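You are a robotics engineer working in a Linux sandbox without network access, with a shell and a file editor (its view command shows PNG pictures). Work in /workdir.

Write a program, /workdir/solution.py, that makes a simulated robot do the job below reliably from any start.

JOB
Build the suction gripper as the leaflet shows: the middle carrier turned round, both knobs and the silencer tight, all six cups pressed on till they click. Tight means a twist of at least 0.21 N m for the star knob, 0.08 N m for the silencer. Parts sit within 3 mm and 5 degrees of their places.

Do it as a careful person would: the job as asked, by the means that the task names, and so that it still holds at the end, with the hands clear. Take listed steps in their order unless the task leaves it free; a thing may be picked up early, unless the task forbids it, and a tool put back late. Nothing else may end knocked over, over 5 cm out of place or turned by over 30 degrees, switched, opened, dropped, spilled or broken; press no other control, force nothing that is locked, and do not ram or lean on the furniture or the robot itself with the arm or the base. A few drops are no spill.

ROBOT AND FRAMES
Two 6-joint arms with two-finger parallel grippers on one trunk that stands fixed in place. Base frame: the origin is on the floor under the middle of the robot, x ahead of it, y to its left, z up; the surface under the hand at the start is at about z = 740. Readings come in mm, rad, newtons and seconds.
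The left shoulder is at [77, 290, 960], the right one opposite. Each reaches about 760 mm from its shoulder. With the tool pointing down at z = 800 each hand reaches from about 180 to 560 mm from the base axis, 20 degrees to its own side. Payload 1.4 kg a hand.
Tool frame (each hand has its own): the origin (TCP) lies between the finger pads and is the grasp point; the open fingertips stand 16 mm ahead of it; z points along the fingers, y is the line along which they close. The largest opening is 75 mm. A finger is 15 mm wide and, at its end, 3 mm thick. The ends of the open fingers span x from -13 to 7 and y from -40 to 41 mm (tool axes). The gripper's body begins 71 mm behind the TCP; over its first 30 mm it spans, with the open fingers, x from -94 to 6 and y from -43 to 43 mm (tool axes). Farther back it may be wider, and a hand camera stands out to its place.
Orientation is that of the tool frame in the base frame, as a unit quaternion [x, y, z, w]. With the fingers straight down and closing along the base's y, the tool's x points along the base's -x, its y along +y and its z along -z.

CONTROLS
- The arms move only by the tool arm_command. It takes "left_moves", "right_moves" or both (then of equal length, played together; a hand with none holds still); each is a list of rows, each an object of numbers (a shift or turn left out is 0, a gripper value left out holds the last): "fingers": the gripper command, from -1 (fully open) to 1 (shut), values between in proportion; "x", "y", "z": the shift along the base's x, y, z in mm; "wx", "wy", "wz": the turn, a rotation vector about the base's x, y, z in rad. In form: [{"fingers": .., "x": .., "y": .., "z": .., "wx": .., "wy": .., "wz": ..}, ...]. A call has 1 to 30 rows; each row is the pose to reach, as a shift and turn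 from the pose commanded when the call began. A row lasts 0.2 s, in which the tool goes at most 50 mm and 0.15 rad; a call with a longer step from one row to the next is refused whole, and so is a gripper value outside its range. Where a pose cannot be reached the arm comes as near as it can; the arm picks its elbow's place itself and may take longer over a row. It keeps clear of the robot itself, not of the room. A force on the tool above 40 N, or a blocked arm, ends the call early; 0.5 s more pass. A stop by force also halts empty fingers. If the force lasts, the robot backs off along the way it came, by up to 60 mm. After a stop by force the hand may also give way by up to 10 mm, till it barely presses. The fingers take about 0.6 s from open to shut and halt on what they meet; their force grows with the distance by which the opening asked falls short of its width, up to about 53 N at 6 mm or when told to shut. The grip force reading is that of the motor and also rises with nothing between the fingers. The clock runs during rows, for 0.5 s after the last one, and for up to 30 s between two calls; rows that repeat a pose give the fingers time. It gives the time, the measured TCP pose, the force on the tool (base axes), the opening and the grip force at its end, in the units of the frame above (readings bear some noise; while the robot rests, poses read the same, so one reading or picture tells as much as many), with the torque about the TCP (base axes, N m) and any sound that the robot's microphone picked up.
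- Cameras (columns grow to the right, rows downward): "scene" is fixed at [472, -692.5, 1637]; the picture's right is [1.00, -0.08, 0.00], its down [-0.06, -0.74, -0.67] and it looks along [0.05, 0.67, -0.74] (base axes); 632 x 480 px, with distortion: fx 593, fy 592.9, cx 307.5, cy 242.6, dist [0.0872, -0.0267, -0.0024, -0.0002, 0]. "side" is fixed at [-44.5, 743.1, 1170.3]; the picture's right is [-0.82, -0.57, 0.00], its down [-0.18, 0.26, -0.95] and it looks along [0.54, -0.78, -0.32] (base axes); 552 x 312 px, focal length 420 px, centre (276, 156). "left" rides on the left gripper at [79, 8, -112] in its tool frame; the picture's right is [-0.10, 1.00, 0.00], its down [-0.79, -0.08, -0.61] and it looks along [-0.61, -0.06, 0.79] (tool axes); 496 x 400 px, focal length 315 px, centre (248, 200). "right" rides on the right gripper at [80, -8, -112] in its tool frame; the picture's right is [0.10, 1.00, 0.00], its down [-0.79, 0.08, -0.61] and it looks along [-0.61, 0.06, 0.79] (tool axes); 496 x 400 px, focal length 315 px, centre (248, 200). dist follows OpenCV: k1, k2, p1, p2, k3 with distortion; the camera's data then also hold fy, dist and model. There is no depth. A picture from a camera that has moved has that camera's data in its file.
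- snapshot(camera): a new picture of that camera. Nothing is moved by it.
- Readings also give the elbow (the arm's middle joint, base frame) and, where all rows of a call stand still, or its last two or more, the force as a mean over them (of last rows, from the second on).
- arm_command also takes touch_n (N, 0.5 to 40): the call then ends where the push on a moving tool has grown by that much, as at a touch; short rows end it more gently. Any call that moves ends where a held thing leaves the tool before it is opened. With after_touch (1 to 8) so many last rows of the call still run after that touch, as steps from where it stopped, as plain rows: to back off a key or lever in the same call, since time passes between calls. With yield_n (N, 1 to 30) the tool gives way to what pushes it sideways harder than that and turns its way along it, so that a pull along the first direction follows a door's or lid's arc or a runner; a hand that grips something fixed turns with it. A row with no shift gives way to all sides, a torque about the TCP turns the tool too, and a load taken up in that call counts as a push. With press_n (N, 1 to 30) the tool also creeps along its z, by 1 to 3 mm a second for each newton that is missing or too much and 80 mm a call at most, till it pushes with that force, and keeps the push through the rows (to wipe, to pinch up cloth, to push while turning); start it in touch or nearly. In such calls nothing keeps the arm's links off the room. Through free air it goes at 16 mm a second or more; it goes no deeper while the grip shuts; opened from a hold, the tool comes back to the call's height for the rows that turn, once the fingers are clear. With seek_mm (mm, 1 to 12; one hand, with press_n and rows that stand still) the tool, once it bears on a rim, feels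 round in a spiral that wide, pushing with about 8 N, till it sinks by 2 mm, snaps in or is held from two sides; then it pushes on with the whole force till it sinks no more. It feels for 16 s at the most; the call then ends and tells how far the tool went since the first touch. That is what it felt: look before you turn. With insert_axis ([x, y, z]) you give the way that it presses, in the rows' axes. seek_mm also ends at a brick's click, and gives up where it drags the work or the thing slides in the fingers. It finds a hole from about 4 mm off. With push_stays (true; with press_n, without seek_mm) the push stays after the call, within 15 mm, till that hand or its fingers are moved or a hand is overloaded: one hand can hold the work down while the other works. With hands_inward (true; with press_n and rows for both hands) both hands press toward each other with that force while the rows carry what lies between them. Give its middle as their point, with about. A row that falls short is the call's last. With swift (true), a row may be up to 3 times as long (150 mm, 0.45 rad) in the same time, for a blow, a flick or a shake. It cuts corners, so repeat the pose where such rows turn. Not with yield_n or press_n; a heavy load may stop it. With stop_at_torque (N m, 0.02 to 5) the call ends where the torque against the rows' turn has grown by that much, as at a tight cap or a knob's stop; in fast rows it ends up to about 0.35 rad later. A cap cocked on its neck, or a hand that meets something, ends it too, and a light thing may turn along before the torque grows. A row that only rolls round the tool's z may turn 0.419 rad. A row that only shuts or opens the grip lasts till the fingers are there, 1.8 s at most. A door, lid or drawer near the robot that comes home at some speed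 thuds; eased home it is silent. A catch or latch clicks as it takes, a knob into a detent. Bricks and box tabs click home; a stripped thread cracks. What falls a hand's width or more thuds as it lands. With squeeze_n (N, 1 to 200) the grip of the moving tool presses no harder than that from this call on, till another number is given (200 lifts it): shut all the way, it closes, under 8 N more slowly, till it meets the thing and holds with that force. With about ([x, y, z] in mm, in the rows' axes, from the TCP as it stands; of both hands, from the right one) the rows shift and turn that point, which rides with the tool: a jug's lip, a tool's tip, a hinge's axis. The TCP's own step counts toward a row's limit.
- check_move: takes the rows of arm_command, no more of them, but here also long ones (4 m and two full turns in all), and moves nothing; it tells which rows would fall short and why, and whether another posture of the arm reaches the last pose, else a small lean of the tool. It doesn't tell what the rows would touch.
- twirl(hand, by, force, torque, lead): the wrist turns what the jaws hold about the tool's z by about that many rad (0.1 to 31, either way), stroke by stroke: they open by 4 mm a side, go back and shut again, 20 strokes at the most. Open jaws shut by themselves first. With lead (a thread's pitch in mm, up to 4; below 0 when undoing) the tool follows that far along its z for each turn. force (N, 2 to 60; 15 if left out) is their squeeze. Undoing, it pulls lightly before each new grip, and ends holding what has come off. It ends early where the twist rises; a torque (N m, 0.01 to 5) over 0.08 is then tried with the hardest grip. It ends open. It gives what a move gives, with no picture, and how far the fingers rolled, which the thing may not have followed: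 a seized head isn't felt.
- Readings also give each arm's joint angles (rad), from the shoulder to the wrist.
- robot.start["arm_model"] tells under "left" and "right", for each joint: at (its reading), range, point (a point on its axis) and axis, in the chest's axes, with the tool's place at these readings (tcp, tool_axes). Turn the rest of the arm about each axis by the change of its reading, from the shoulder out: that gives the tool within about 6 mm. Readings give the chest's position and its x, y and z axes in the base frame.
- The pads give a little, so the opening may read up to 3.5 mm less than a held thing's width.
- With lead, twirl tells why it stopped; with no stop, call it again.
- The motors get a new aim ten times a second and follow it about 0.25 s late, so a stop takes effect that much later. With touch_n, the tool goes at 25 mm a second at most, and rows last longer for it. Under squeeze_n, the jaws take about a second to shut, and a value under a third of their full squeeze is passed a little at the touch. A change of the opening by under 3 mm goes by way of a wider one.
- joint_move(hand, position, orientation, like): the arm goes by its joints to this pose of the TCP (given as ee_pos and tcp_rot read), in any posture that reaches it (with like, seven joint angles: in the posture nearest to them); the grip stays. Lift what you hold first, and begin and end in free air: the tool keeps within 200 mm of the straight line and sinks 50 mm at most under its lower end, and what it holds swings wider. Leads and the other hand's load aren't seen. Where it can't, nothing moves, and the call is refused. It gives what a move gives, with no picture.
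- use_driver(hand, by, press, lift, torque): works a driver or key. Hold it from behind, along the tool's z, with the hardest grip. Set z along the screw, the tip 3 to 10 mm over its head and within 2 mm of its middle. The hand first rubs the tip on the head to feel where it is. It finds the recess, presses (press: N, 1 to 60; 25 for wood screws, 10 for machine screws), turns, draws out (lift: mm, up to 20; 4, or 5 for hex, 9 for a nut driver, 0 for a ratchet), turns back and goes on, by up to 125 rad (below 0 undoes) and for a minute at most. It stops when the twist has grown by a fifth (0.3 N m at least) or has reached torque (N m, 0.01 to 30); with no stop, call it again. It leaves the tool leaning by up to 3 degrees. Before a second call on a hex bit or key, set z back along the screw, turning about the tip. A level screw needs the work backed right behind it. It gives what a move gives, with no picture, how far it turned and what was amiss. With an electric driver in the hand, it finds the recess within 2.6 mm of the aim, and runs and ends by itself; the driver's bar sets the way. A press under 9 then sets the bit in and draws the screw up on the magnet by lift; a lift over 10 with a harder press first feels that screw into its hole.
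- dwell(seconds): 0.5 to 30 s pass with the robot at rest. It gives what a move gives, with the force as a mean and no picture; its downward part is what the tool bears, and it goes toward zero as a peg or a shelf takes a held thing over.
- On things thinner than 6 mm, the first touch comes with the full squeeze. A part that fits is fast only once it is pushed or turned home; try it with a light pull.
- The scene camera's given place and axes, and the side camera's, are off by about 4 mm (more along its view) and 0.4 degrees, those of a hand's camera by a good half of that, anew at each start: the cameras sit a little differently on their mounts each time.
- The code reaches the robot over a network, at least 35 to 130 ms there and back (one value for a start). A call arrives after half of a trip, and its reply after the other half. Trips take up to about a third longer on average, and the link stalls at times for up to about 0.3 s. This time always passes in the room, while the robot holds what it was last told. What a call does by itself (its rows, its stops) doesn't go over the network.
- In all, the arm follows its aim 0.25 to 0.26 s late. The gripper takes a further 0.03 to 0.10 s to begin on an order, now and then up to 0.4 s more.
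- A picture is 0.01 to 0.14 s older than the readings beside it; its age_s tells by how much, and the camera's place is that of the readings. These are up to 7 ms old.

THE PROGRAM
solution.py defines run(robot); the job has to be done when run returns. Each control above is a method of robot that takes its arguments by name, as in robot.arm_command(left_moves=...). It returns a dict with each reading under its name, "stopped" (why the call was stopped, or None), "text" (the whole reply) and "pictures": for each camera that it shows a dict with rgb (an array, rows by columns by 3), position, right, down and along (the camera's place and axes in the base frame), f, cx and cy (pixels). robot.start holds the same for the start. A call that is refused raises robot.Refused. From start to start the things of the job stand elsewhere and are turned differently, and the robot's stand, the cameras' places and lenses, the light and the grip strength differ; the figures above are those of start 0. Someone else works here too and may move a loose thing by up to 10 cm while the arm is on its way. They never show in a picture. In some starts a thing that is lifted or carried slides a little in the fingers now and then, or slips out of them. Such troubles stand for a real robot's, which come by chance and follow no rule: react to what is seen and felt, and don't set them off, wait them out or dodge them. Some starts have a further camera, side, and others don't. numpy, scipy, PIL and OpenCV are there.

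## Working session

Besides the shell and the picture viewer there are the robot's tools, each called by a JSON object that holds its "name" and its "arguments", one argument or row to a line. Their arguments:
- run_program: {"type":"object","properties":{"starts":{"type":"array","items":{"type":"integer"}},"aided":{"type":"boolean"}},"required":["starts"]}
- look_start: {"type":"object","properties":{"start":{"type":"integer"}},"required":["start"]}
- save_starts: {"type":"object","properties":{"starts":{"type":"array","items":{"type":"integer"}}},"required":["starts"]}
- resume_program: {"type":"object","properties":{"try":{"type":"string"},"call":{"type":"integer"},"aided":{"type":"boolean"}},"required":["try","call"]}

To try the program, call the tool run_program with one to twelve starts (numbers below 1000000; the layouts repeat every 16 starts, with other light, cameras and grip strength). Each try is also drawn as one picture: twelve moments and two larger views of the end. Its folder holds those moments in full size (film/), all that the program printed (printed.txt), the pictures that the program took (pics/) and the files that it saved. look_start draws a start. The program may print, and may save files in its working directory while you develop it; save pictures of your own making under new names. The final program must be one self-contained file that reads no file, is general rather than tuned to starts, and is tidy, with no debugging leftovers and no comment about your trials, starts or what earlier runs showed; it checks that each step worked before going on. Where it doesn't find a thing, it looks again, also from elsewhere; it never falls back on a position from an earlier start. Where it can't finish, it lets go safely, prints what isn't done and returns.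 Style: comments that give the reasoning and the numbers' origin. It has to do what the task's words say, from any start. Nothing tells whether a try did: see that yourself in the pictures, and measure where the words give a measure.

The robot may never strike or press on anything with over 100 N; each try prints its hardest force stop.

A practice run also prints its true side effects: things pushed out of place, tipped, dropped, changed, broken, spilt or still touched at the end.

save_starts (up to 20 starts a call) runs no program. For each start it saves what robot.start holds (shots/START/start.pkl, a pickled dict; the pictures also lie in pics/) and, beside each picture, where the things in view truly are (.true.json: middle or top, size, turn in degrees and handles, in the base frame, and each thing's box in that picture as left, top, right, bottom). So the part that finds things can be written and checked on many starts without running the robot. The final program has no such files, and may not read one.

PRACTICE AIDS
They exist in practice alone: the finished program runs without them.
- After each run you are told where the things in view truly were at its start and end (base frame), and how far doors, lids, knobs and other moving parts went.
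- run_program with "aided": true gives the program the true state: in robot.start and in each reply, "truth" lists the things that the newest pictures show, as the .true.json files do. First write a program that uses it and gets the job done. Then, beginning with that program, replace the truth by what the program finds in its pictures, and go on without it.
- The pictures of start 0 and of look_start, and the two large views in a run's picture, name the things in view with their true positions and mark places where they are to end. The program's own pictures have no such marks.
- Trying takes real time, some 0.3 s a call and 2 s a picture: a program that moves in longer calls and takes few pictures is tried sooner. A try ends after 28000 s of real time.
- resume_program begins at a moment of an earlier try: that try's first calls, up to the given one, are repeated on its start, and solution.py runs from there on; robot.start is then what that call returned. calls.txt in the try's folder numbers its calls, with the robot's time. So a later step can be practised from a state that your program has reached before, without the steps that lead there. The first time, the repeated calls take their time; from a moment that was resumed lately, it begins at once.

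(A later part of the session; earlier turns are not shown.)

```bash
cd /workdir && cat src/m4_arm.py
```

```text
# ---------------------------------------------------------------- arms

class Setback(Exception):
    """A step has not worked out. Whoever catches this looks again and has another go."""


class Linkage:
    """An arm's kinematics in closed form: swing, shoulder, elbow, wrist pitch, wrist tilt, roll.

    The angles count from an upright, straight arm; lengths and limits come from the robot's own model.
    """

    def __init__(self, start, side):
        model, used = start['arm_model'][side], [0, 1, 3, 4, 5, 6]      # the model's third joint is a dummy
        point = np.array(model['point'])[used] + start['chest position']
        axis = np.array(model['axis'])[used]
        tool = from_axes(model['tool_axes'], np.add(model['tcp'], start['chest position']))
        wrist = point[4] + axis[4] * ((point[5] - point[4]) @ axis[4])
        self.foot = np.r_[point[0, :2], point[1, 2]]
        self.out = norm(point[1] - self.foot)
        self.upper, self.fore, self.drop = norm(np.diff(np.vstack([point[1:4], wrist]), axis=0))
        self.wrist = apply(inv(tool), wrist)
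        self.home = self.ik(tool)
        sense = np.sign((self.jacobian(self.home)[3:].T * axis).sum(1))
        leeway = (np.array(model['range']) - np.array(model['at'])[:, None])[used]
        self.limits = np.sort(self.home[:, None] + sense[:, None] * leeway, axis=1).T

    def fk(self, q):
        pitch = np.cumsum(q[1:4])
        length = np.array([self.upper, self.fore, -self.drop])
        R = rot(2, q[0]) @ rot(1, pitch[2]) @ rot(0, q[4]) @ rot(2, q[5]) @ DOWN
        wrist = self.foot + rot(2, q[0]) @ [self.out + length @ np.sin(pitch), 0, length @ np.cos(pitch)]
        return frame(R, wrist - R @ self.wrist)

    def ik(self, T):
        """Joint angles with the elbow up; out of reach, the elbow comes out as 0."""
        x, y, z = apply(T, self.wrist) - self.foot
        swing = np.arctan2(y, x)
        R = rot(2, -swing) @ T[:3, :3] @ DOWN
        pitch, tilt, roll = np.arctan2(R[0, 2], R[2, 2]), -np.arcsin(R[1, 2]), np.arctan2(R[1, 0], R[1, 1])
        r, h = np.hypot(x, y) - self.out + self.drop * np.sin(pitch), z + self.drop * np.cos(pitch)
        c = (r * r + h * h - self.upper ** 2 - self.fore ** 2) / (2 * self.upper * self.fore)
        elbow = np.arccos(min(max(c, -1), 1))
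        shoulder = np.arctan2(r, h) - np.arctan2(self.fore * np.sin(elbow), self.upper + self.fore * np.cos(elbow))
        return np.array([swing, shoulder, elbow, pitch - shoulder - elbow, tilt, roll])

    def jacobian(self, q):
        T = self.fk(q)
        return np.array([gap(self.fk(q + d), T) for d in np.eye(6) * 1e-5]).T * 1e5


class Arm:
    """One arm with its camera. Poses are true ones, as far as the calibration knows; q is what the motors read."""
    # Measured on the robot: how far each joint trails its aim when it moves, and how hard it pulls (N mm per rad).
    FRICTION = np.array([3.5, 18, 11, 11, 8, 7]) * 1e-3
    STIFFNESS = np.array([80, 80, 80, 10, 10, 10]) * 1e3
    SLACK = np.array([.5, 1.5, .8, 1., 1.5, 3]) * 1e-3      # a joint is left alone for less: about 0.3 mm sideways

    def __init__(self, robot, side):
        self.robot, self.side, self.links = robot, side, Linkage(robot.start, side)
        self.error = np.zeros(9)        # what the six joints' readings lack, and a shift of the whole arm
        self.sightings, self.mount = [], MOUNT[side]
        self.load = None        # the thing in the fingers
        self.gripped = self.hold = None     # its pose in the tool frame: as it was gripped, and as it was last seen
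        self.parked = self.clicked = False
        self.read(robot.start)
        self.aim = self.q       # where the motors are aimed, less the sag

    def read(self, reply):
        self.reply, self.opening = reply, reply[self.side + '_gripper_width']
        R = Rotation.from_quat(reply[self.side + '_tcp_rot']).as_matrix()
        self.q = self.links.ik(frame(R, reply[self.side + '_ee_pos']))
        self.clicked |= any(sound in reply.get('text', '') for sound in ('snap', 'click'))

    def pose(self, q=None, error=None):
        error = self.error if error is None else error
        return moved(self.links.fk((self.q if q is None else q) + error[:6]), error[6:])

    def joints(self, T):
        return self.links.ik(moved(T, -self.error[6:])) - self.error[:6]

    def outward(self, point):
        """The heading from the shoulder to a point."""
        return np.arctan2(*(point - self.links.foot - self.error[6:])[1::-1])

    def strain(self, T):
        """0 for an easy pose, growing as the elbow straightens or a joint nears its stop; infinite out of reach."""
        q = self.joints(T)
        elbow = min(q[2], q[2] + self.error[2])
        room = min((q - self.links.limits[0]).min(), (self.links.limits[1] - q).min()) - abs(self.error[5])
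        # A straighter arm takes seconds to come to rest; one that is folded more brings its camera against itself.
        if not .4 < elbow < 2.45 or room < .04 or T[0, 3] < 450 and self.meets_stand(q):
            return np.inf
        return 10 * max(0, .7 - elbow) + 10 * max(0, .2 - room)

    def meets_stand(self, q):
        """Whether camera, wrist or fingers come nearer to the edge of the robot's stand than its controller allows."""
        X = apply(self.links.fk(q), [[90, 0, -120], self.links.wrist, [0, 0, -40]])
        return (norm(np.maximum(X[:, ::2] - (155, 880), 0)) < (35, 55, 80)).any()

    # -------- seeing

    def look(self):
        picture = self.robot.snapshot(camera=self.side)['pictures'][self.side]
        return View(picture, self.pose() @ self.mount, [(gripper(round(self.opening))[0], self.pose())])

    def find_mount(self):
        """Where the camera really sits, from the outline of the open fingers."""
        view = self.look()
        view.pose, view.cover = MOUNT[self.side], []
        fingers = Shape(wires=[(FINGER_RIM + [0, self.opening / 2, 0]) * [1, s, 1] for s in (-1, 1)])
        guesses = [frame(p=view.pose[:3, 2] * d) for d in (-5, -2.5, 0, 2.5, 5)]
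        fit = view.search(fingers, guesses, 7., trust(3, .15), slack=1, prior=np.eye(4))
        note('mount', view, [(fingers, fit)], gap=gap(fit.pose, np.eye(4)))  #dev
        if fit.share > .4:
            self.mount = inv(fit.pose) @ MOUNT[self.side]

    def learn(self, fit, true_pose):
        """Refits the arm's errors to all sightings of the base so far."""
        spread = np.linalg.inv(fit.information + trust(50, 20)) + np.linalg.inv(trust(.7, .25))     # the gears have play
        self.sightings.append((self.q, inv(self.pose()) @ fit.pose, np.linalg.cholesky(np.linalg.inv(spread)).T))
        # The joints' zeros are off by up to some degrees, but so that the hand is about right at the home pose.
        at_home = self.links.jacobian(self.links.home * [0, 1, 1, 1, 1, 1])[:3]

        def misses(error):
            seen = [weight @ gap(self.pose(q, error) @ seen, true_pose) for q, seen, weight in self.sightings]
            return np.concatenate(seen + [error[:6] / [.01, .02, .02, .07, .04, .04], (error[6:] + at_home @ error[:6]) / 12])

        for _ in range(4):
            miss = misses(self.error)
            J = np.array([misses(self.error + d) - miss for d in np.eye(9) * 1e-5]).T * 1e5
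            self.error = self.error - np.linalg.lstsq(J, miss, rcond=None)[0]
        note('learn', side=self.side, error=self.error * np.r_[[1e3] * 6, 1, 1, 1], miss=(misses(self.error) ** 2).sum())  #dev

    # -------- moving

    def play(self, aims, opening=None, **options):
        """Sends the joint aims, one row each, and more rows where a step would be too long for one."""
        rows = [self.aim]
        for aim in aims:
            step = gap(self.links.fk(aim), self.links.fk(rows[-1]))
            bend = abs(aim[2] - rows[-1][2]) / max(aim[2], .4)      # a nearly straight arm lags far behind a quick elbow
            n = int(max(norm(step[:3]) / 45, norm(step[3:]) / .14, bend / .1)) + 1
            rows += list(np.linspace(rows[-1], aim, n + 1)[1:])
        rows += rows[-1:] * (3 if rows[-1][2] < .55 else 0)
        self.parked = False
        for first in range(1, len(rows), 30):
            start = self.links.fk(self.aim)
            moves = [dict(zip(('x', 'y', 'z', 'wx', 'wy', 'wz'), gap(self.links.fk(q), start).tolist()))
                     for q in rows[first:first + 30]]
            if opening is not None:
                moves[0]['fingers'] = float(np.clip(1 - opening / 37.5, -1, 1))
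            self.read(self.robot.arm_command(**{self.side + '_moves': moves}, **options))
            self.aim = self.q if self.reply['stopped'] else rows[first:first + 30][-1]
            note('play', side=self.side, aim=self.aim, q=self.q, quiet=True)  #dev
            if self.reply['stopped']:
                raise Setback('the %s arm was stopped: %s' % (self.side, self.reply['stopped']))

    def leading(self, path):
        """Aims for the path's joint angles, each joint aimed ahead by as much as it trails; and where they end."""
        at, aims = self.q, []
        aim = np.clip(self.aim, at - self.FRICTION, at + self.FRICTION)
        for q in path:
            moves = abs(q - at) > self.SLACK
            aim = np.where(moves, q + self.FRICTION * np.sign(q - at), aim)
            at = np.where(moves, q, at)
            aims.append(aim)
        return aims, at

    def follow(self, path, rest=1, free=True, **options):
        """Goes through the joint angles of the path. In free air, what it ends short by mends the reckoning."""
        aims, end = self.leading(path)
        self.play(aims + aims[-1:] * rest, **options)
        note('follow', side=self.side, at=end, q=self.q, free=free, n=len(path), path=np.array(path), quiet=True)  #dev
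        if free:
            short = end - self.q
            self.aim = self.aim - short + np.clip(short, -.012, .012) / 2       # small misses are half chance

    def line(self, T, step, start=None):
        """Joint angles along the straight way to T, up to `step` mm apart and closer toward the ends."""
        start = self.pose() if start is None else start
        way = gap(T, start)
        return [self.joints(nudge(start, s * way)) for s in eased(max(norm(way[:3]), 300 * norm(way[3:])) / step)]

    def go(self, T, step=10., **options):
        self.follow(self.line(T, step), **options)

    def settle(self, T, tolerance):
        """Goes to T again, twice at most, while the hand rests farther off than the tolerance."""
        for _ in range(2):
            if norm(gap(self.pose(), T)[:3]) > tolerance:
                self.go(T)

    def arc_to(self, T, point):
        """The turns of the shoulder and the three wrist joints that bring a point of the tool to its place at T."""
        J, here = self.links.jacobian(self.q + self.error[:6]), self.pose()
        J[:3] += np.cross(J[3:].T, here[:3, :3] @ point).T
        step = np.zeros(6)
        step[[1, 3, 4, 5]] = np.linalg.solve(J[np.ix_([0, 1, 2, 5], [1, 3, 4, 5])],
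                                             np.r_[apply(T, point) - apply(here, point), gap(T, here)[5]])
        return step

    def trim(self, T, point, roll):
        """Lines the tool up so that the shoulder alone will take it to T.

        With all joints at work the hand lands 1 to 2 mm off, since they jerk each other out of their friction.
        The light wrist joints alone place it to about 0.4 mm.
        """
        way = np.zeros(6)
        for _ in range(8):
            step = self.arc_to(T, point)
            note('trim', step=step * 1e3, lag=(self.aim - self.q) * 1e3, quiet=True)  #dev
            moves = abs(step) > [1, 1, 1, .0018, .0022, .005 if roll else 1]
            if not moves.any():
                break
            again = self.aim + step + .1 * self.FRICTION * way
            afresh = self.q + step + .7 * self.FRICTION * np.sign(step)
            aim = np.where(moves, np.where(np.sign(step) == way, again, afresh), self.aim)
            way = np.where(moves, np.sign(step), way)
            self.play([(self.aim + aim) / 2, aim])

    def dip(self, T, point, beyond):
        """Lowers the tool by the shoulder alone to T and so many mm beyond."""
        lever = norm(self.pose()[:2, 3] - self.links.foot[:2])
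        turn = self.arc_to(T, point)[1] + beyond / lever
        still = self.q + np.clip(self.aim - self.q, -self.FRICTION / 3, self.FRICTION / 3)      # or they would be jerked along
        aims = [np.r_[still[0], self.q[1] + self.FRICTION[1] + s * turn, still[2:]] for s in eased(turn * lever / 2.5)]
        self.play([np.r_[still[0], self.aim[1], still[2:]]] + aims + aims[-1:])

    def giving(self, q, point):
        """How far each joint gives way per newton with which a point of the tool bears down."""
        J = self.links.jacobian(q + self.error[:6])
        return -(J[2] + np.cross(J[3:].T, self.pose(q)[:3, :3] @ point)[:, 2]) / self.STIFFNESS

    def bear(self, T, point, force):
        """Bears straight down toward T. A plain aim below T would bend the soft wrist and push sideways too."""
        q = self.joints(T)
        give = force * self.giving(q, point)
        aim = q + give + self.FRICTION * np.clip((q + give - self.q) / self.FRICTION, -1, 1)
        rows = 4 + int(norm(gap(self.links.fk(aim), self.links.fk(self.aim))[:3]) / 6)
        self.play(list(np.linspace(self.aim, aim, rows + 1)[1:]) + [aim])

    def twist(self, T, axis, start, end, push=0.):
        """Turns the tool, as T turned about the vertical through a point, and gives the clockwise twist in N m."""
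        path = [self.joints(turned(T, axis, a)) for a in np.linspace(start, end, int(abs(end - start) / .11) + 2)[1:]]
        foot = apply(inv(T), axis)
        aims = [aim + push * self.giving(q, foot) for aim, q in zip(self.leading(path)[0], path)]
        self.play(aims + aims[-1:])
        return self.reply[self.side + '_ft_torque'][2]

    def relax(self):
        """Takes all pressure off the hand."""
        self.play([(self.aim + self.q) / 2, self.q])

    def open(self, opening):
        self.play([self.aim], opening)

    def grip(self, kind, force=200):
        """Shuts the fingers; 200 N means as hard as they can. The pads give, so the reading falls short of the width."""
        self.play([self.aim], 0, squeeze_n=force)
        note('grip', width=self.opening, force=self.reply[self.side + '_finger_force'], quiet=force < 200)  #dev
        if not self.holds(kind):
            raise Setback('the fingers have missed the %s' % kind.name)

    def holds(self, kind):
        return kind.width - 7 < self.opening < kind.width + 3


def eased(steps):
    """Shares of a way, from just after 0 to 1, that start and end at half the mean speed."""
    s = np.linspace(0, 1, int(1.3 * steps) + 2)[1:]
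    return .5 * s + .25 * (1 - np.cos(np.pi * s))
```

```bash
cd /workdir && grep -n "" runs/025_start217/lines.txt | sed -n '1,2p' | cut -c1-200; cat L.py; grep -n "small" runs/025_start217/lines.txt | cut -c1-140 | head -40
```

```text
1:0 == find the base  (0 s, clock 0)
2:3 base (0.84 403 0.72) at=[500.1  26.3 800. ]
"""L.py run from to [regex-exclude] : lines of a run between calls"""
import sys,re
r,a,b=sys.argv[1],int(sys.argv[2]),int(sys.argv[3]);ex=sys.argv[4] if len(sys.argv)>4 else '^$'
for l in open(f'runs/{r}/lines.txt'):
    m=re.match(r'(\d+) ',l)
    l=l.replace(' | stops so far: 1, the hardest at 40 N','')
    if m and a<=int(m[1])<=b and not l.strip().endswith('>> None') and not re.search(ex,l): print(re.sub(r'\[ +','[',re.sub(r'  +',' ',l.rstrip()))[:190])
7:3 survey small suction cup (0.00 0 0.57) (0.00 0 0.54) (0.00 0 0.45) 
37:26 == look for each small suction cup  (112 s, clock 70)
84:81 survey small suction cup (0.00 0 0.54) (0.00 0 0.51) (0.00 0 0.43) 
276:364 survey small suction cup (0.00 0 0.54) (0.00 0 0.51) (0.00 0 0.45) 
677:895 == fit the left small cup  (2166 s, clock 1931)
685:906 == above left small cup  (2189 s, clock 1963)
748:995 == fit the middle small cup  (2331 s, clock 2104)
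756:1005 == above middle small cup  (2346 s, clock 2129)
771:1018 == fit the right small cup  (2369 s, clock 2149)
779:1027 == above right small cup  (2382 s, clock 2170)
```

```bash
cd /workdir && python3 L.py 025_start217 895 1018
```

```text
895 base (0.82 936 0.00) gap=[-0.3 1.2 1.1 -0.2 -0. 0.1]
895 gauge (0.95 84 0.95) gap=[0.1 0.3 -0.5 0. 0.1 -0. ] height=-0.20
895 == fit the left small cup (2166 s, clock 1931)
895 plan direct=0.25 take=[0.2 0. ] final=0.00
895 plan side=left at=[456.3 -144.7] lean=30.00 tilt=0.00 along=0 spot=False
898 sight (0.95 60 0.90) gap=[-0.1 -5.5 3.8 -0.1 0.1 6. ]
900 sight (0.96 72 0.88) gap=[-1.2 0.9 2.1 -0. -0.1 1.4]
902 taking miss=[-0.5 -0.4 -1.8 0.1 0.2 -0. ]
903 grip width=18.60 force=51.90
905 in hand (0.51 31 0.40) (0.52 33 0.38) slid=False gap=[2.6 -1.4 0.1 -0.2 0.2 -0. ]
906 == above left small cup (2189 s, clock 1963)
907 in hand (0.59 36 0.43) (0.44 27 0.27) slid=True gap=[3.3 -1.3 -1.3 -2.9 -7.8 0.1]
907 base (0.71 693 0.00) gap=[2. 0.2 -0. 0.1 0.2 0.2]
907 off off=[1.5 -3.9 30.3 -3.1 -8.1 -0. ] height=30.60
909 in hand (0.47 30 0.40) (0.48 30 0.40) slid=False gap=[-0.4 0. 0.2 0.3 -0.2 -0. ]
909 base (0.68 832 0.00) gap=[1.7 -0.2 1.2 0.1 0.5 -0.4]
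909 off off=[-0.2 0.1 12.4 -0. -1. -0. ] height=12.20
914 dipped miss=[0.6 -0.2 -2.2 0.2 -0.4 0.2]
915 lowered miss=[0.5 -1.4 3.2 -0.2 -0.5 -0. ]
917 in hand (0.67 42 0.53) (0.61 39 0.52) slid=True gap=[-0.9 0.7 0.7 1.7 1.7 -0.1]
917 base (0.68 824 0.00) gap=[1.8 -1.1 2.1 0. 0.4 -0.2]
917 off off=[0.4 -0.2 5.9 1.4 0.9 -0. ] height=6.11
920 in hand (0.58 38 0.45) (0.60 37 0.44) slid=False gap=[-0.7 0.5 0.4 0.3 -0.3 -0. ]
920 base (0.68 813 0.00) gap=[2.2 -0.3 2.5 0. 0.3 -0.2]
920 off off=[-1.5 0. 11.3 0.1 -0.8 -0. ] height=10.86
929 dipped miss=[-2.2 2. -2.6 0.6 -0.1 0.3]
930 lowered miss=[-2.5 1.2 2.9 0.2 0.4 0.1]
932 in hand (0.61 37 0.47) (0.51 34 0.39) slid=True gap=[0.5 -0.3 -0.4 1.1 0.8 -0.1]
932 base (0.71 833 0.00) gap=[1.4 -1.3 1.4 0.1 0.4 -0.3]
932 off off=[-1. 1.8 6.1 1.2 0.8 -0. ] height=5.56
935 in hand (0.66 43 0.45) (0.65 41 0.46) slid=False gap=[-0.6 0.4 0.5 0.4 -0.4 -0. ]
935 base (0.70 784 0.00) gap=[1.3 -2.1 2.2 0. 0.3 -0.2]
935 off off=[-0.4 -1.2 12.1 0. -0.9 -0. ] height=12.11
942 dipped miss=[-0.7 -0.5 -2.8 0.4 -0.2 0.4]
943 lowered miss=[-0.7 -0.3 2.5 -0.3 0.1 0. ]
945 in hand (0.68 42 0.50) (0.69 42 0.53) slid=False gap=[0.4 -0.3 -0.3 0. 0.2 0. ]
945 base (0.68 781 0.00) gap=[1.7 -0.8 1.7 0.1 0.5 -0.2]
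945 off off=[-1.3 -1.4 5.7 -0.5 -0.2 0. ] height=5.58
948 in hand (0.76 45 0.58) (0.68 44 0.50) slid=True gap=[0.5 -0.1 -0.1 -0.7 -2.9 0.2]
948 base (0.69 760 0.00) gap=[1.4 -1.2 0.5 0.2 0.2 -0. ]
948 off off=[2.1 -1. 14.4 -1.2 -3.1 -0. ] height=14.91
955 dipped miss=[-0.8 -0. -1.6 -0.9 -2.4 -0.1]
956 lowered miss=[-0.2 0.4 4.1 -0.2 -0.2 0.1]
958 in hand (0.81 43 0.67) (0.83 43 0.73) slid=False gap=[-0. -0.2 -0.1 0.3 -0.1 0. ]
958 base (0.69 835 0.00) gap=[2.2 -0.8 1.7 0. 0.4 -0.2]
958 off off=[1.1 -0.8 5.6 0.2 -0.7 -0. ] height=6.06
961 in hand (0.81 42 0.67) (0.85 45 0.75) slid=False gap=[-0.1 0.1 0.1 -0. 0. -0. ]
961 base (0.70 855 0.00) gap=[1.6 -1.9 2.2 0.1 0.5 -0.4]
961 off off=[-0.1 0.7 9.1 -0. -0.2 0. ] height=8.90
964 dipped miss=[1.3 0.3 -2.6 0. 0.1 -0. ]
965 lowered miss=[1.5 -0.2 2.7 -0. -0.2 -0. ]
967 in hand (0.87 45 0.71) (0.90 44 0.79) slid=False gap=[-0.1 0. 0.1 0.1 -0. -0. ]
967 base (0.69 841 0.00) gap=[1.6 -1.5 1.4 0.1 0.4 -0.3]
967 off off=[-0.5 0.7 6.1 -0.2 -0.5 0. ] height=5.83
970 in hand (0.77 41 0.64) (0.81 44 0.68) slid=False gap=[0.1 0. -0. -0. 0. 0. ]
970 base (0.67 799 0.00) gap=[1.5 -2. 2.7 0.1 0.3 -0.4]
970 off off=[0.7 0.2 12.1 -0.2 -0.4 0. ] height=12.20
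979 dipped miss=[1.2 1.1 -4. -0.5 -0.9 0.1]
980 lowered miss=[-1. -0.8 -3.3 -0.1 0.4 -0. ]
982 in hand (0.78 42 0.64) (0.79 41 0.67) slid=False gap=[-1.3 0.8 0.8 -0.2 0. -0. ]
982 base (0.69 835 0.00) gap=[2.2 -1.8 2.2 -0.1 0.4 -0.3]
982 off off=[1.2 -1.1 -0.1 -0.4 0.1 0. ] height=0.40
985 in hand (0.75 41 0.64) (0.81 42 0.69) slid=False gap=[-0.1 0.1 0.1 0. 0. -0. ]
985 base (0.70 826 0.00) gap=[1.7 -2.1 1.8 0.1 0.4 -0.3]
985 off off=[1.3 -0.9 -0.2 -0.5 -0.1 0. ] height=0.34
988 in hand (0.76 41 0.58) (0.80 43 0.61) slid=False gap=[-0. -0. 0. -0. -0.1 0.1]
988 base (0.71 820 0.00) gap=[1.5 -1.5 1.2 0.1 0.5 -0.3]
988 off off=[1.3 -0.9 -0.2 -0.6 -0.3 0. ] height=0.31
991 in hand (0.79 42 0.68) (0.84 46 0.71) slid=False gap=[0. -0.1 -0. -0.1 0.1 0. ]
991 base (0.70 822 0.00) gap=[2. -1.5 1.9 -0.1 0.4 -0.2]
991 off off=[1.2 -0.9 -0.1 -0.7 -0.2 0. ] height=0.34
995 base (0.72 803 0.00) gap=[2.3 0.1 2. 0.1 0.1 -0.1]
995 gauge (0.88 60 0.88) gap=[-0.1 -0.1 1.4 -0.1 0. -0.1] height=1.34
995 == fit the middle small cup (2331 s, clock 2104)
995 plan direct=0.06 take=[0.6 0. ] final=0.00
995 plan side=right at=[409.8 -223. ] lean=25.00 tilt=0.00 along=0 spot=False
998 sight (0.98 59 0.98) gap=[-1.8 3.4 -1.1 -0.1 -0. -0.1]
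1000 sight (0.97 75 0.94) gap=[1.1 -1.4 0.6 -0.1 -0.2 -3.5]
1001 taking miss=[0.4 2. 0. -0. 0.2 -0.1]
1002 grip width=17.60 force=51.40
1004 in hand (0.89 51 0.57) (0.92 49 0.59) slid=False gap=[-0.8 -0. -0.4 -0. -0.1 0. ]
1005 == above middle small cup (2346 s, clock 2129)
1006 in hand (0.83 44 0.78) (0.87 47 0.82) slid=False gap=[0.8 0.8 -0.6 -0.3 0.2 0.1]
1006 base (0.80 883 0.00) gap=[-1.1 1.8 1.8 -0.1 0.1 0.1]
1006 off off=[2.8 -1.9 26.4 -0. 0.4 -0. ] height=26.64
1008 in hand (0.92 48 0.87) (0.89 47 0.83) slid=False gap=[0. -0.1 0. 0.2 -0.1 -0.1]
1008 base (0.79 957 0.00) gap=[-0.7 1.6 2.4 -0.1 0. -0.1]
1008 off off=[0.4 -1.2 11. 0.6 -0.3 0. ] height=10.75
1011 dipped miss=[-0. 0.9 -2.4 0.5 -0.6 0.3]
1012 >> None | heard: snap
1012 lowered miss=[0.2 -0.7 -1.4 0.1 -0.2 0.1]
1014 in hand (0.78 40 0.74) (0.76 41 0.71) slid=False gap=[-0.5 -0.3 0.4 0.2 0.1 -0.1]
1014 base (0.78 972 0.00) gap=[-0.3 1.2 2.3 -0.1 0. -0.2]
1014 off off=[-0.1 -0.2 0.3 0.4 -0.3 0. ] height=0.20
1018 base (0.82 911 0.00) gap=[-1. 1. 2. -0.1 -0.1 -0.1]
1018 gauge (0.94 64 0.94) gap=[0.3 0.1 -0.1 0.1 0.1 0.1] height=0.15
1018 == fit the right small cup (2369 s, clock 2149)
1018 plan direct=0.25 take=[0.6 0. ] final=0.25
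1018 plan side=right at=[433.1 -183.7] lean=30.00 tilt=0.00 along=0 spot=False
```

```bash
cd /workdir && cat src/m0_head.py | sed -n 1,30p; cat src/m1_shapes.py | sed -n 95,191p
```

```text
"""Builds the suction gripper of the leaflet: carriers, clamp bar, star knobs, silencer and cups.

The arms are soft and their readings are off by several degrees, so nothing is placed by readings alone.
Outline models of the parts are fitted to the hand cameras' pictures, the bolted-down base serves as the
calibration target, and the last millimetre of each joint is found by touch.

Lengths are in mm, angles in rad, forces in N. A pose is a 4 x 4 matrix.
"""
import functools
import itertools

import cv2
import numpy as np
from scipy.spatial.transform import Rotation

DEG = np.pi / 180
UP = np.array([0., 0., 1.])


# ---------------------------------------------------------------- poses

def rot(axis, angle):
    """Rotation about the x (0), y (1) or z (2) axis."""
    c, s = np.cos(angle), np.sin(angle)
    i, j = (axis + 1) % 3, (axis + 2) % 3
    R = np.eye(3)
    R[i, i], R[i, j], R[j, i], R[j, j] = c, -s, s, c
    return R


        length = norm(X - eye)
        ray, centre = (X - eye) / length[:, None], self.balls[:, :3] - eye
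        along, radius = ray @ centre.T, self.balls[:, 3] + 2 * abs(margin)
        i, s = np.nonzero((norm(centre) ** 2 - along ** 2 < radius ** 2) & (along - radius < length[:, None]))
        P = self.planes[s]
        slope = np.einsum('kfj,kj->kf', P[:, :, :3], ray[i])
        t = (P[:, :, 3] + margin - P[:, :, :3] @ eye) / np.where(abs(slope) < 1e-9, 1e-9, slope)
        enter, leave = np.where(slope < -1e-9, t, -1e9).max(1), np.where(slope < -1e-9, 1e9, t).min(1)
        hidden = np.zeros(len(X), bool)
        hidden[i[(enter < leave) & (enter < length[i]) & (leave > 0)]] = True
        return hidden

    def distance(self, X, most):
        """How far the nearest of the points stays outside the shape (never overrated), up to `most`."""
        X = X[(abs(X - self.middle) < self.half + most).all(1)]
        for (lo, hi), planes, ball in zip(self.solids, self.planes, self.balls):
            near = X[((X - ball[:3]) ** 2) @ np.ones(3) < (ball[3] + most) ** 2]
            if len(near):
                most = min(most, (planes[:len(lo) + 2, :3] @ near.T - planes[:len(lo) + 2, 3:]).max(0).min())
        return most


def grounded(T, corners):
    """T raised or lowered till the lowest of these corners is at height 0."""
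    return moved(T, -UP * apply(T, corners)[:, 2].min())


def joined(*parts):
    """One shape made of several, each given with its pose."""
    coloured = {}
    for shape, T in parts:
        for (lo, hi), colour in zip(shape.solids, shape.colours):
            coloured.setdefault(colour, []).append((apply(T, lo), apply(T, hi)))
    return Shape([apply(T, wire) for shape, T in parts for wire in shape.wires], all(shape.smooth for shape, _ in parts), **coloured)


# All sizes below were measured on the parts in hand camera pictures, to about 0.3 mm.
# The base's frame lies on top of its plate, x toward the ejector; a part's frame lies under its middle.
TABLE, PLATE = 740., 800.           # heights of the mat and of the base's plate
SLOT, PIN, PIN_TOP = 50.57, 21., 10.8       # the pairs of pins stand at y = 0, +-SLOT and x = +-PIN
STUD, STUD_TOP = 90.07, 40.9
NIPPLE, NIPPLE_TOP = 97.65, 7.3
CARRIER_TOP, STEM = 16., 39.        # the tall stem stands at x = STEM, the short one opposite
BAR_TOP, BOARD_TOP = 12., 10.

POSTS = ([(x, y, 2.95, PIN_TOP) for y in (-SLOT, 0, SLOT) for x in (-PIN, PIN)]
         + [(0, y, 3.83, STUD_TOP) for y in (-STUD, STUD)])
LABEL = np.array([[-51.9, y, z] for y, z in ((-45.2, -4.6), (45.2, -4.6), (45.2, -16.75), (-45.2, -16.75), (-45.2, -4.6))])
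BASE = Shape(
    wires=[LABEL],
    pale=box(-51.8, 51.6, -104.7, 104.7, -19.15, -.9),
    dark=box(51.6, 111.3, -12.35, 12.35, -23.4, -.75) + [s for y in (-SLOT, 0, SLOT) for s in spot(0, y, 7.5, 0)]
    + [s for x, y, r, top in POSTS for s in lathe(x, y, (r, 0), (r, top - .95), n=12)],
    brass=lathe(NIPPLE, 0, (4.55, -.75), (4.55, NIPPLE_TOP - .95)),
    bevel=[(ring(-51.8, 51.6, -104.7, 104.7, -.9), ring(-51.2, 51., -104.1, 104.1, 0))]
    + [s for x, y, r, top in POSTS + [(NIPPLE, 0, 4.55, NIPPLE_TOP)] for s in lathe(x, y, (r, top - .95), (r - .95, top), n=12)],
    unseen=box(-56, 56, -56, 56, TABLE - PLATE, -52) + box(-25, 25, -25, 25, -52, -18) + box(63, 83, -36, 0, -21, -3))
CARRIER = Shape(
    grey=box(-50, 50, -11, 11, 0, CARRIER_TOP) + spot(-PIN, 0, 3.3, CARRIER_TOP) + spot(PIN, 0, 3.3, CARRIER_TOP),
    brass=lathe(-STEM, 0, (6.7, 20), (6.7, 25.6), (3.55, 25.6), (3.55, 32.6), n=16)
    + lathe(STEM, 0, (5.3, 20), (5.3, 43.6), (2.45, 43.6), (2.45, 50.5), n=16),
    unseen=[s for x in (-STEM, STEM) for s in lathe(x, 0, (8.5, CARRIER_TOP), (8.5, 20), n=12)])
BAR = Shape(red=box(-103.2, 103.2, -8.85, 8.85, .2, 11.8), lines=spot(-STUD, 0, 5.8, 11.8) + spot(STUD, 0, 5.8, 11.8))
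FITTED_BAR = Shape(unseen=box(-104, 104, -10, 10, 0, BAR_TOP))      # it has 1.5 mm of play, so it is no landmark
STAR = np.tile([16.9, 15.7, 14.15, 15.7], 6)
KNOB = Shape(smooth=True, brass=spot(0, 0, 6.38, 22.3) + spot(0, 0, 6.38, .01, -1),
             dark=lathe(0, 0, (8.9, .25), (8.9, 9.15), (STAR, 9.15), (STAR, 21.25))
             + spot(0, 0, 4.23, 22.31) + spot(0, 0, 4.23, 0, -1),
             bevel=lathe(0, 0, (STAR, 21.25), (STAR - .4, 21.5)))
SILENCER = Shape(smooth=True, dark=lathe(0, 0, (11.52, 0), (11.52, 9.95)) + spot(0, 0, 10.94, 9.95),
                 pale=lathe(0, 0, (10.94, 9.95), (10.94, 43.56), (10.02, 44.73)))
LARGE_CUP = Shape(smooth=True, blue=lathe(
    0, 0, (7.45, .64), (7.45, 9.5), (12.77, 11.23), (13.43, 13.33), (9.91, 17.87), (13.56, 23.66)))
SMALL_CUP = Shape(smooth=True, orange=lathe(
    0, 0, (6.06, .38), (6.06, 8.32), (8.8, 9.91), (9.44, 11.52), (7.08, 14.83), (9.52, 18.87)))
BOARD_PIECE = Shape(unseen=lathe(0, 0, (34, -BOARD_TOP), (34, 0)))      # the part of the peg board under one cup
# The leaflet is an A3 sheet that leans back by 30 degrees; its frame lies in the middle of its lower edge.
LEAFLET = Shape(unseen=[(ring(0, 250, -210, 210, 0), ring(149, 150, -210, 210, 257))],
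                wires=[np.array([[0, -210, 0], [0, 210, 0], [149, 210, 257], [149, -210, 257], [0, -210, 0.]])])

# The hand cameras in their tool frames, and the rim of a finger as they see it (y from the pad outward).
MOUNT = {side: from_axes([[-.097 * s, .9952, 0], [-.787, -.077 * s, -.612], [-.609, -.06 * s, .7908]], [79.5, 7.8 * s, -111.4])
         for side, s in (('left', 1), ('right', -1))}
FINGER_RIM = np.array([[5.78, 23.96, -51.66], [5.7, 7.69, -12.5], [5.54, 2.7, 15.62], [4.69, 0, 15.42],
                       [-7.12, -.34, 12.72], [-45.84, 1.36, -29.31]])
# Cuts through a finger: z, the x of its back edge, its thickness. Its front edge runs straight at x = 5.7.
FINGER_CUTS = [(-66, -90, 24), (-52, -90, 24), (-40, -56, 17), (-12.5, -31, 7.7), (15.6, -5, 2.7)]


@functools.cache
def gripper(opening):
    """The hand in its tool frame, without and with its camera: body, motor and the two wedge-shaped fingers."""
    solids = box(-94, 6, -43, 43, -100, -62) + box(-74, -14, -30, 30, -190, -100)
    for side in (-1, 1):
        cuts = [ring(back, 5.7, side * opening / 2, side * (opening / 2 + thick), z) for z, back, thick in FINGER_CUTS]
        solids += zip(cuts, cuts[1:])
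    return Shape(unseen=solids), Shape(unseen=solids + box(70, 103, -19, 19, -137, -105))
```

```bash
cd /workdir && cat tr.py; cat pl.py; python3 tr.py 025_start217 small 975 996 | tail -40; grep -E "^ *9(7[5-9]|8[0-9]|9[0-5])\b" runs/025_start217/calls.txt | cut -c1-260
```

```text
import pickle,sys
L=pickle.load(open(f'/workdir/runs/{sys.argv[1]}/log.pkl','rb'));a,b=int(sys.argv[3]),int(sys.argv[4]);last=None
for e in L:
    if e['tag'] in('call','start') and a<=e['call']<=b and 'truth' in e['reply']:
        s=[(t['centre'],t.get('yaw'),t.get('tilt')) for t in e['reply']['truth'] if sys.argv[2] in t['name']]
        if s!=last: print(e['call'],s)
        last=s
import pickle,sys,numpy as np
np.set_printoptions(precision=3,suppress=True,linewidth=200)
L=pickle.load(open(f'runs/{sys.argv[1]}/log.pkl','rb'));a,b=int(sys.argv[2]),int(sys.argv[3])
for e in L:
    if not a<=e['call']<=b: continue
    if e['tag']=='call' and e['name']=='arm_command':
        s='left' if 'left_moves' in e['kw'] else 'right';r=e['reply'];m=e['kw'][s+'_moves']
        print(e['call'],s,len(m),'last',np.array([m[-1][k] for k in 'x y z wx wy wz'.split()]).round(2),'f',m[0].get('fingers'),'pos',r[s+'_ee_pos'],'J',r[s+'_joint angles'],'F',r[s+'_ft_force'],'w',r[s+'_gripper_width'])
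    if e['tag']=='play': print('    aim',e['aim'],'q',e['q'])
    if e['tag']=='follow': print('    end',e['at'],e['free'])
975 [([538.0, 80.0, 867.0], -84.0, 9), ([434.0, -177.0, 759.0], -120.0, 0), ([412.0, -216.0, 759.0], -120.0, 0)]
976 [([542.0, 79.0, 870.0], -83.0, 9), ([434.0, -177.0, 759.0], -120.0, 0), ([412.0, -216.0, 759.0], -120.0, 0)]
977 [([540.0, 80.0, 869.0], -84.0, 9), ([434.0, -177.0, 759.0], -120.0, 0), ([412.0, -216.0, 759.0], -120.0, 0)]
978 [([541.0, 79.0, 869.0], -83.0, 9), ([434.0, -177.0, 759.0], -120.0, 0), ([412.0, -216.0, 759.0], -120.0, 0)]
979 [([540.0, 79.0, 860.0], -84.0, 9), ([434.0, -177.0, 759.0], -120.0, 0), ([412.0, -216.0, 759.0], -120.0, 0)]
980 [([539.0, 79.0, 854.0], -84.0, 10), ([434.0, -177.0, 759.0], -120.0, 0), ([412.0, -216.0, 759.0], -120.0, 0)]
984 [([540.0, 79.0, 854.0], -84.0, 9), ([434.0, -177.0, 759.0], -120.0, 0), ([412.0, -216.0, 759.0], -120.0, 0)]
986 [([539.0, 79.0, 854.0], -83.0, 9), ([434.0, -177.0, 759.0], -120.0, 0), ([412.0, -216.0, 759.0], -120.0, 0)]
987 [([540.0, 79.0, 854.0], -83.0, 9), ([434.0, -177.0, 759.0], -120.0, 0), ([412.0, -216.0, 759.0], -120.0, 0)]
989 [([539.0, 79.0, 854.0], -83.0, 9), ([434.0, -177.0, 759.0], -120.0, 0), ([412.0, -216.0, 759.0], -120.0, 0)]
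993 [([539.0, 80.0, 855.0], -82.0, 0), ([434.0, -177.0, 759.0], -120.0, 0), ([412.0, -216.0, 759.0], -120.0, 0)]
975 2066.1 s arm_command
976 2067.2 s arm_command
977 2068.2 s arm_command
978 2069.2 s arm_command
979 2071.6 s arm_command
980 2073.9 s arm_command
981 2075.0 s arm_command
982 2075.1 s snapshot
983 2080.4 s arm_command
984 2081.4 s arm_command
985 2081.5 s snapshot
986 2087.7 s arm_command
987 2088.7 s arm_command
988 2088.8 s snapshot
989 2095.5 s arm_command
990 2096.9 s arm_command
991 2097.0 s snapshot
992 2100.1 s arm_command
993 2101.1 s arm_command
994 2103.5 s arm_command
995 2103.6 s snapshot
```

```bash
cd /workdir && python3 sh.py -r 025.217:907 025.217:945 025.217:982 025.217:991 025.217:995 025.217:1014; cat sh.py | head -40
```

```text
"""sh.py [-r] [-a] run:call ... : overlays of the (first, or -a all) fits noted for those picture calls"""
from show import *
a=[x for x in sys.argv[1:] if x[0]!='-'];Ls={};ims=[];s=1.6 if len(a)<3 else 1.25 if len(a)<7 else .95
for x in a:
    run,c=x.split(':');run=run if '_' in run else run[:3]+'_start'+run[4:];c=int(c)
    if run not in Ls: Ls[run]=load(run)
    L=Ls[run];v,items=view_of(L,c)
    if '-a' not in sys.argv: items=[(globals()[n['items'][0][0]],n['items'][0][1]) for n in L if n.get('pic') and n['pic'][0]==c and n['items'] and n['items'][0][0] in globals()]
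    im=draw(v,[] if '-r' in sys.argv else [(sh,T,[]) for sh,T in items],s)
    if v.size[0]!=496: im=cv2.resize(im,(round(496*s),round(400*s)))
    cv2.putText(im,x,(3,16),0,.6,(0,255,255),2);ims.append(im)
mont(ims,'v/a.png',2 if len(ims) in(2,4) else min(4 if len(ims)>6 else 3,len(ims)))
```

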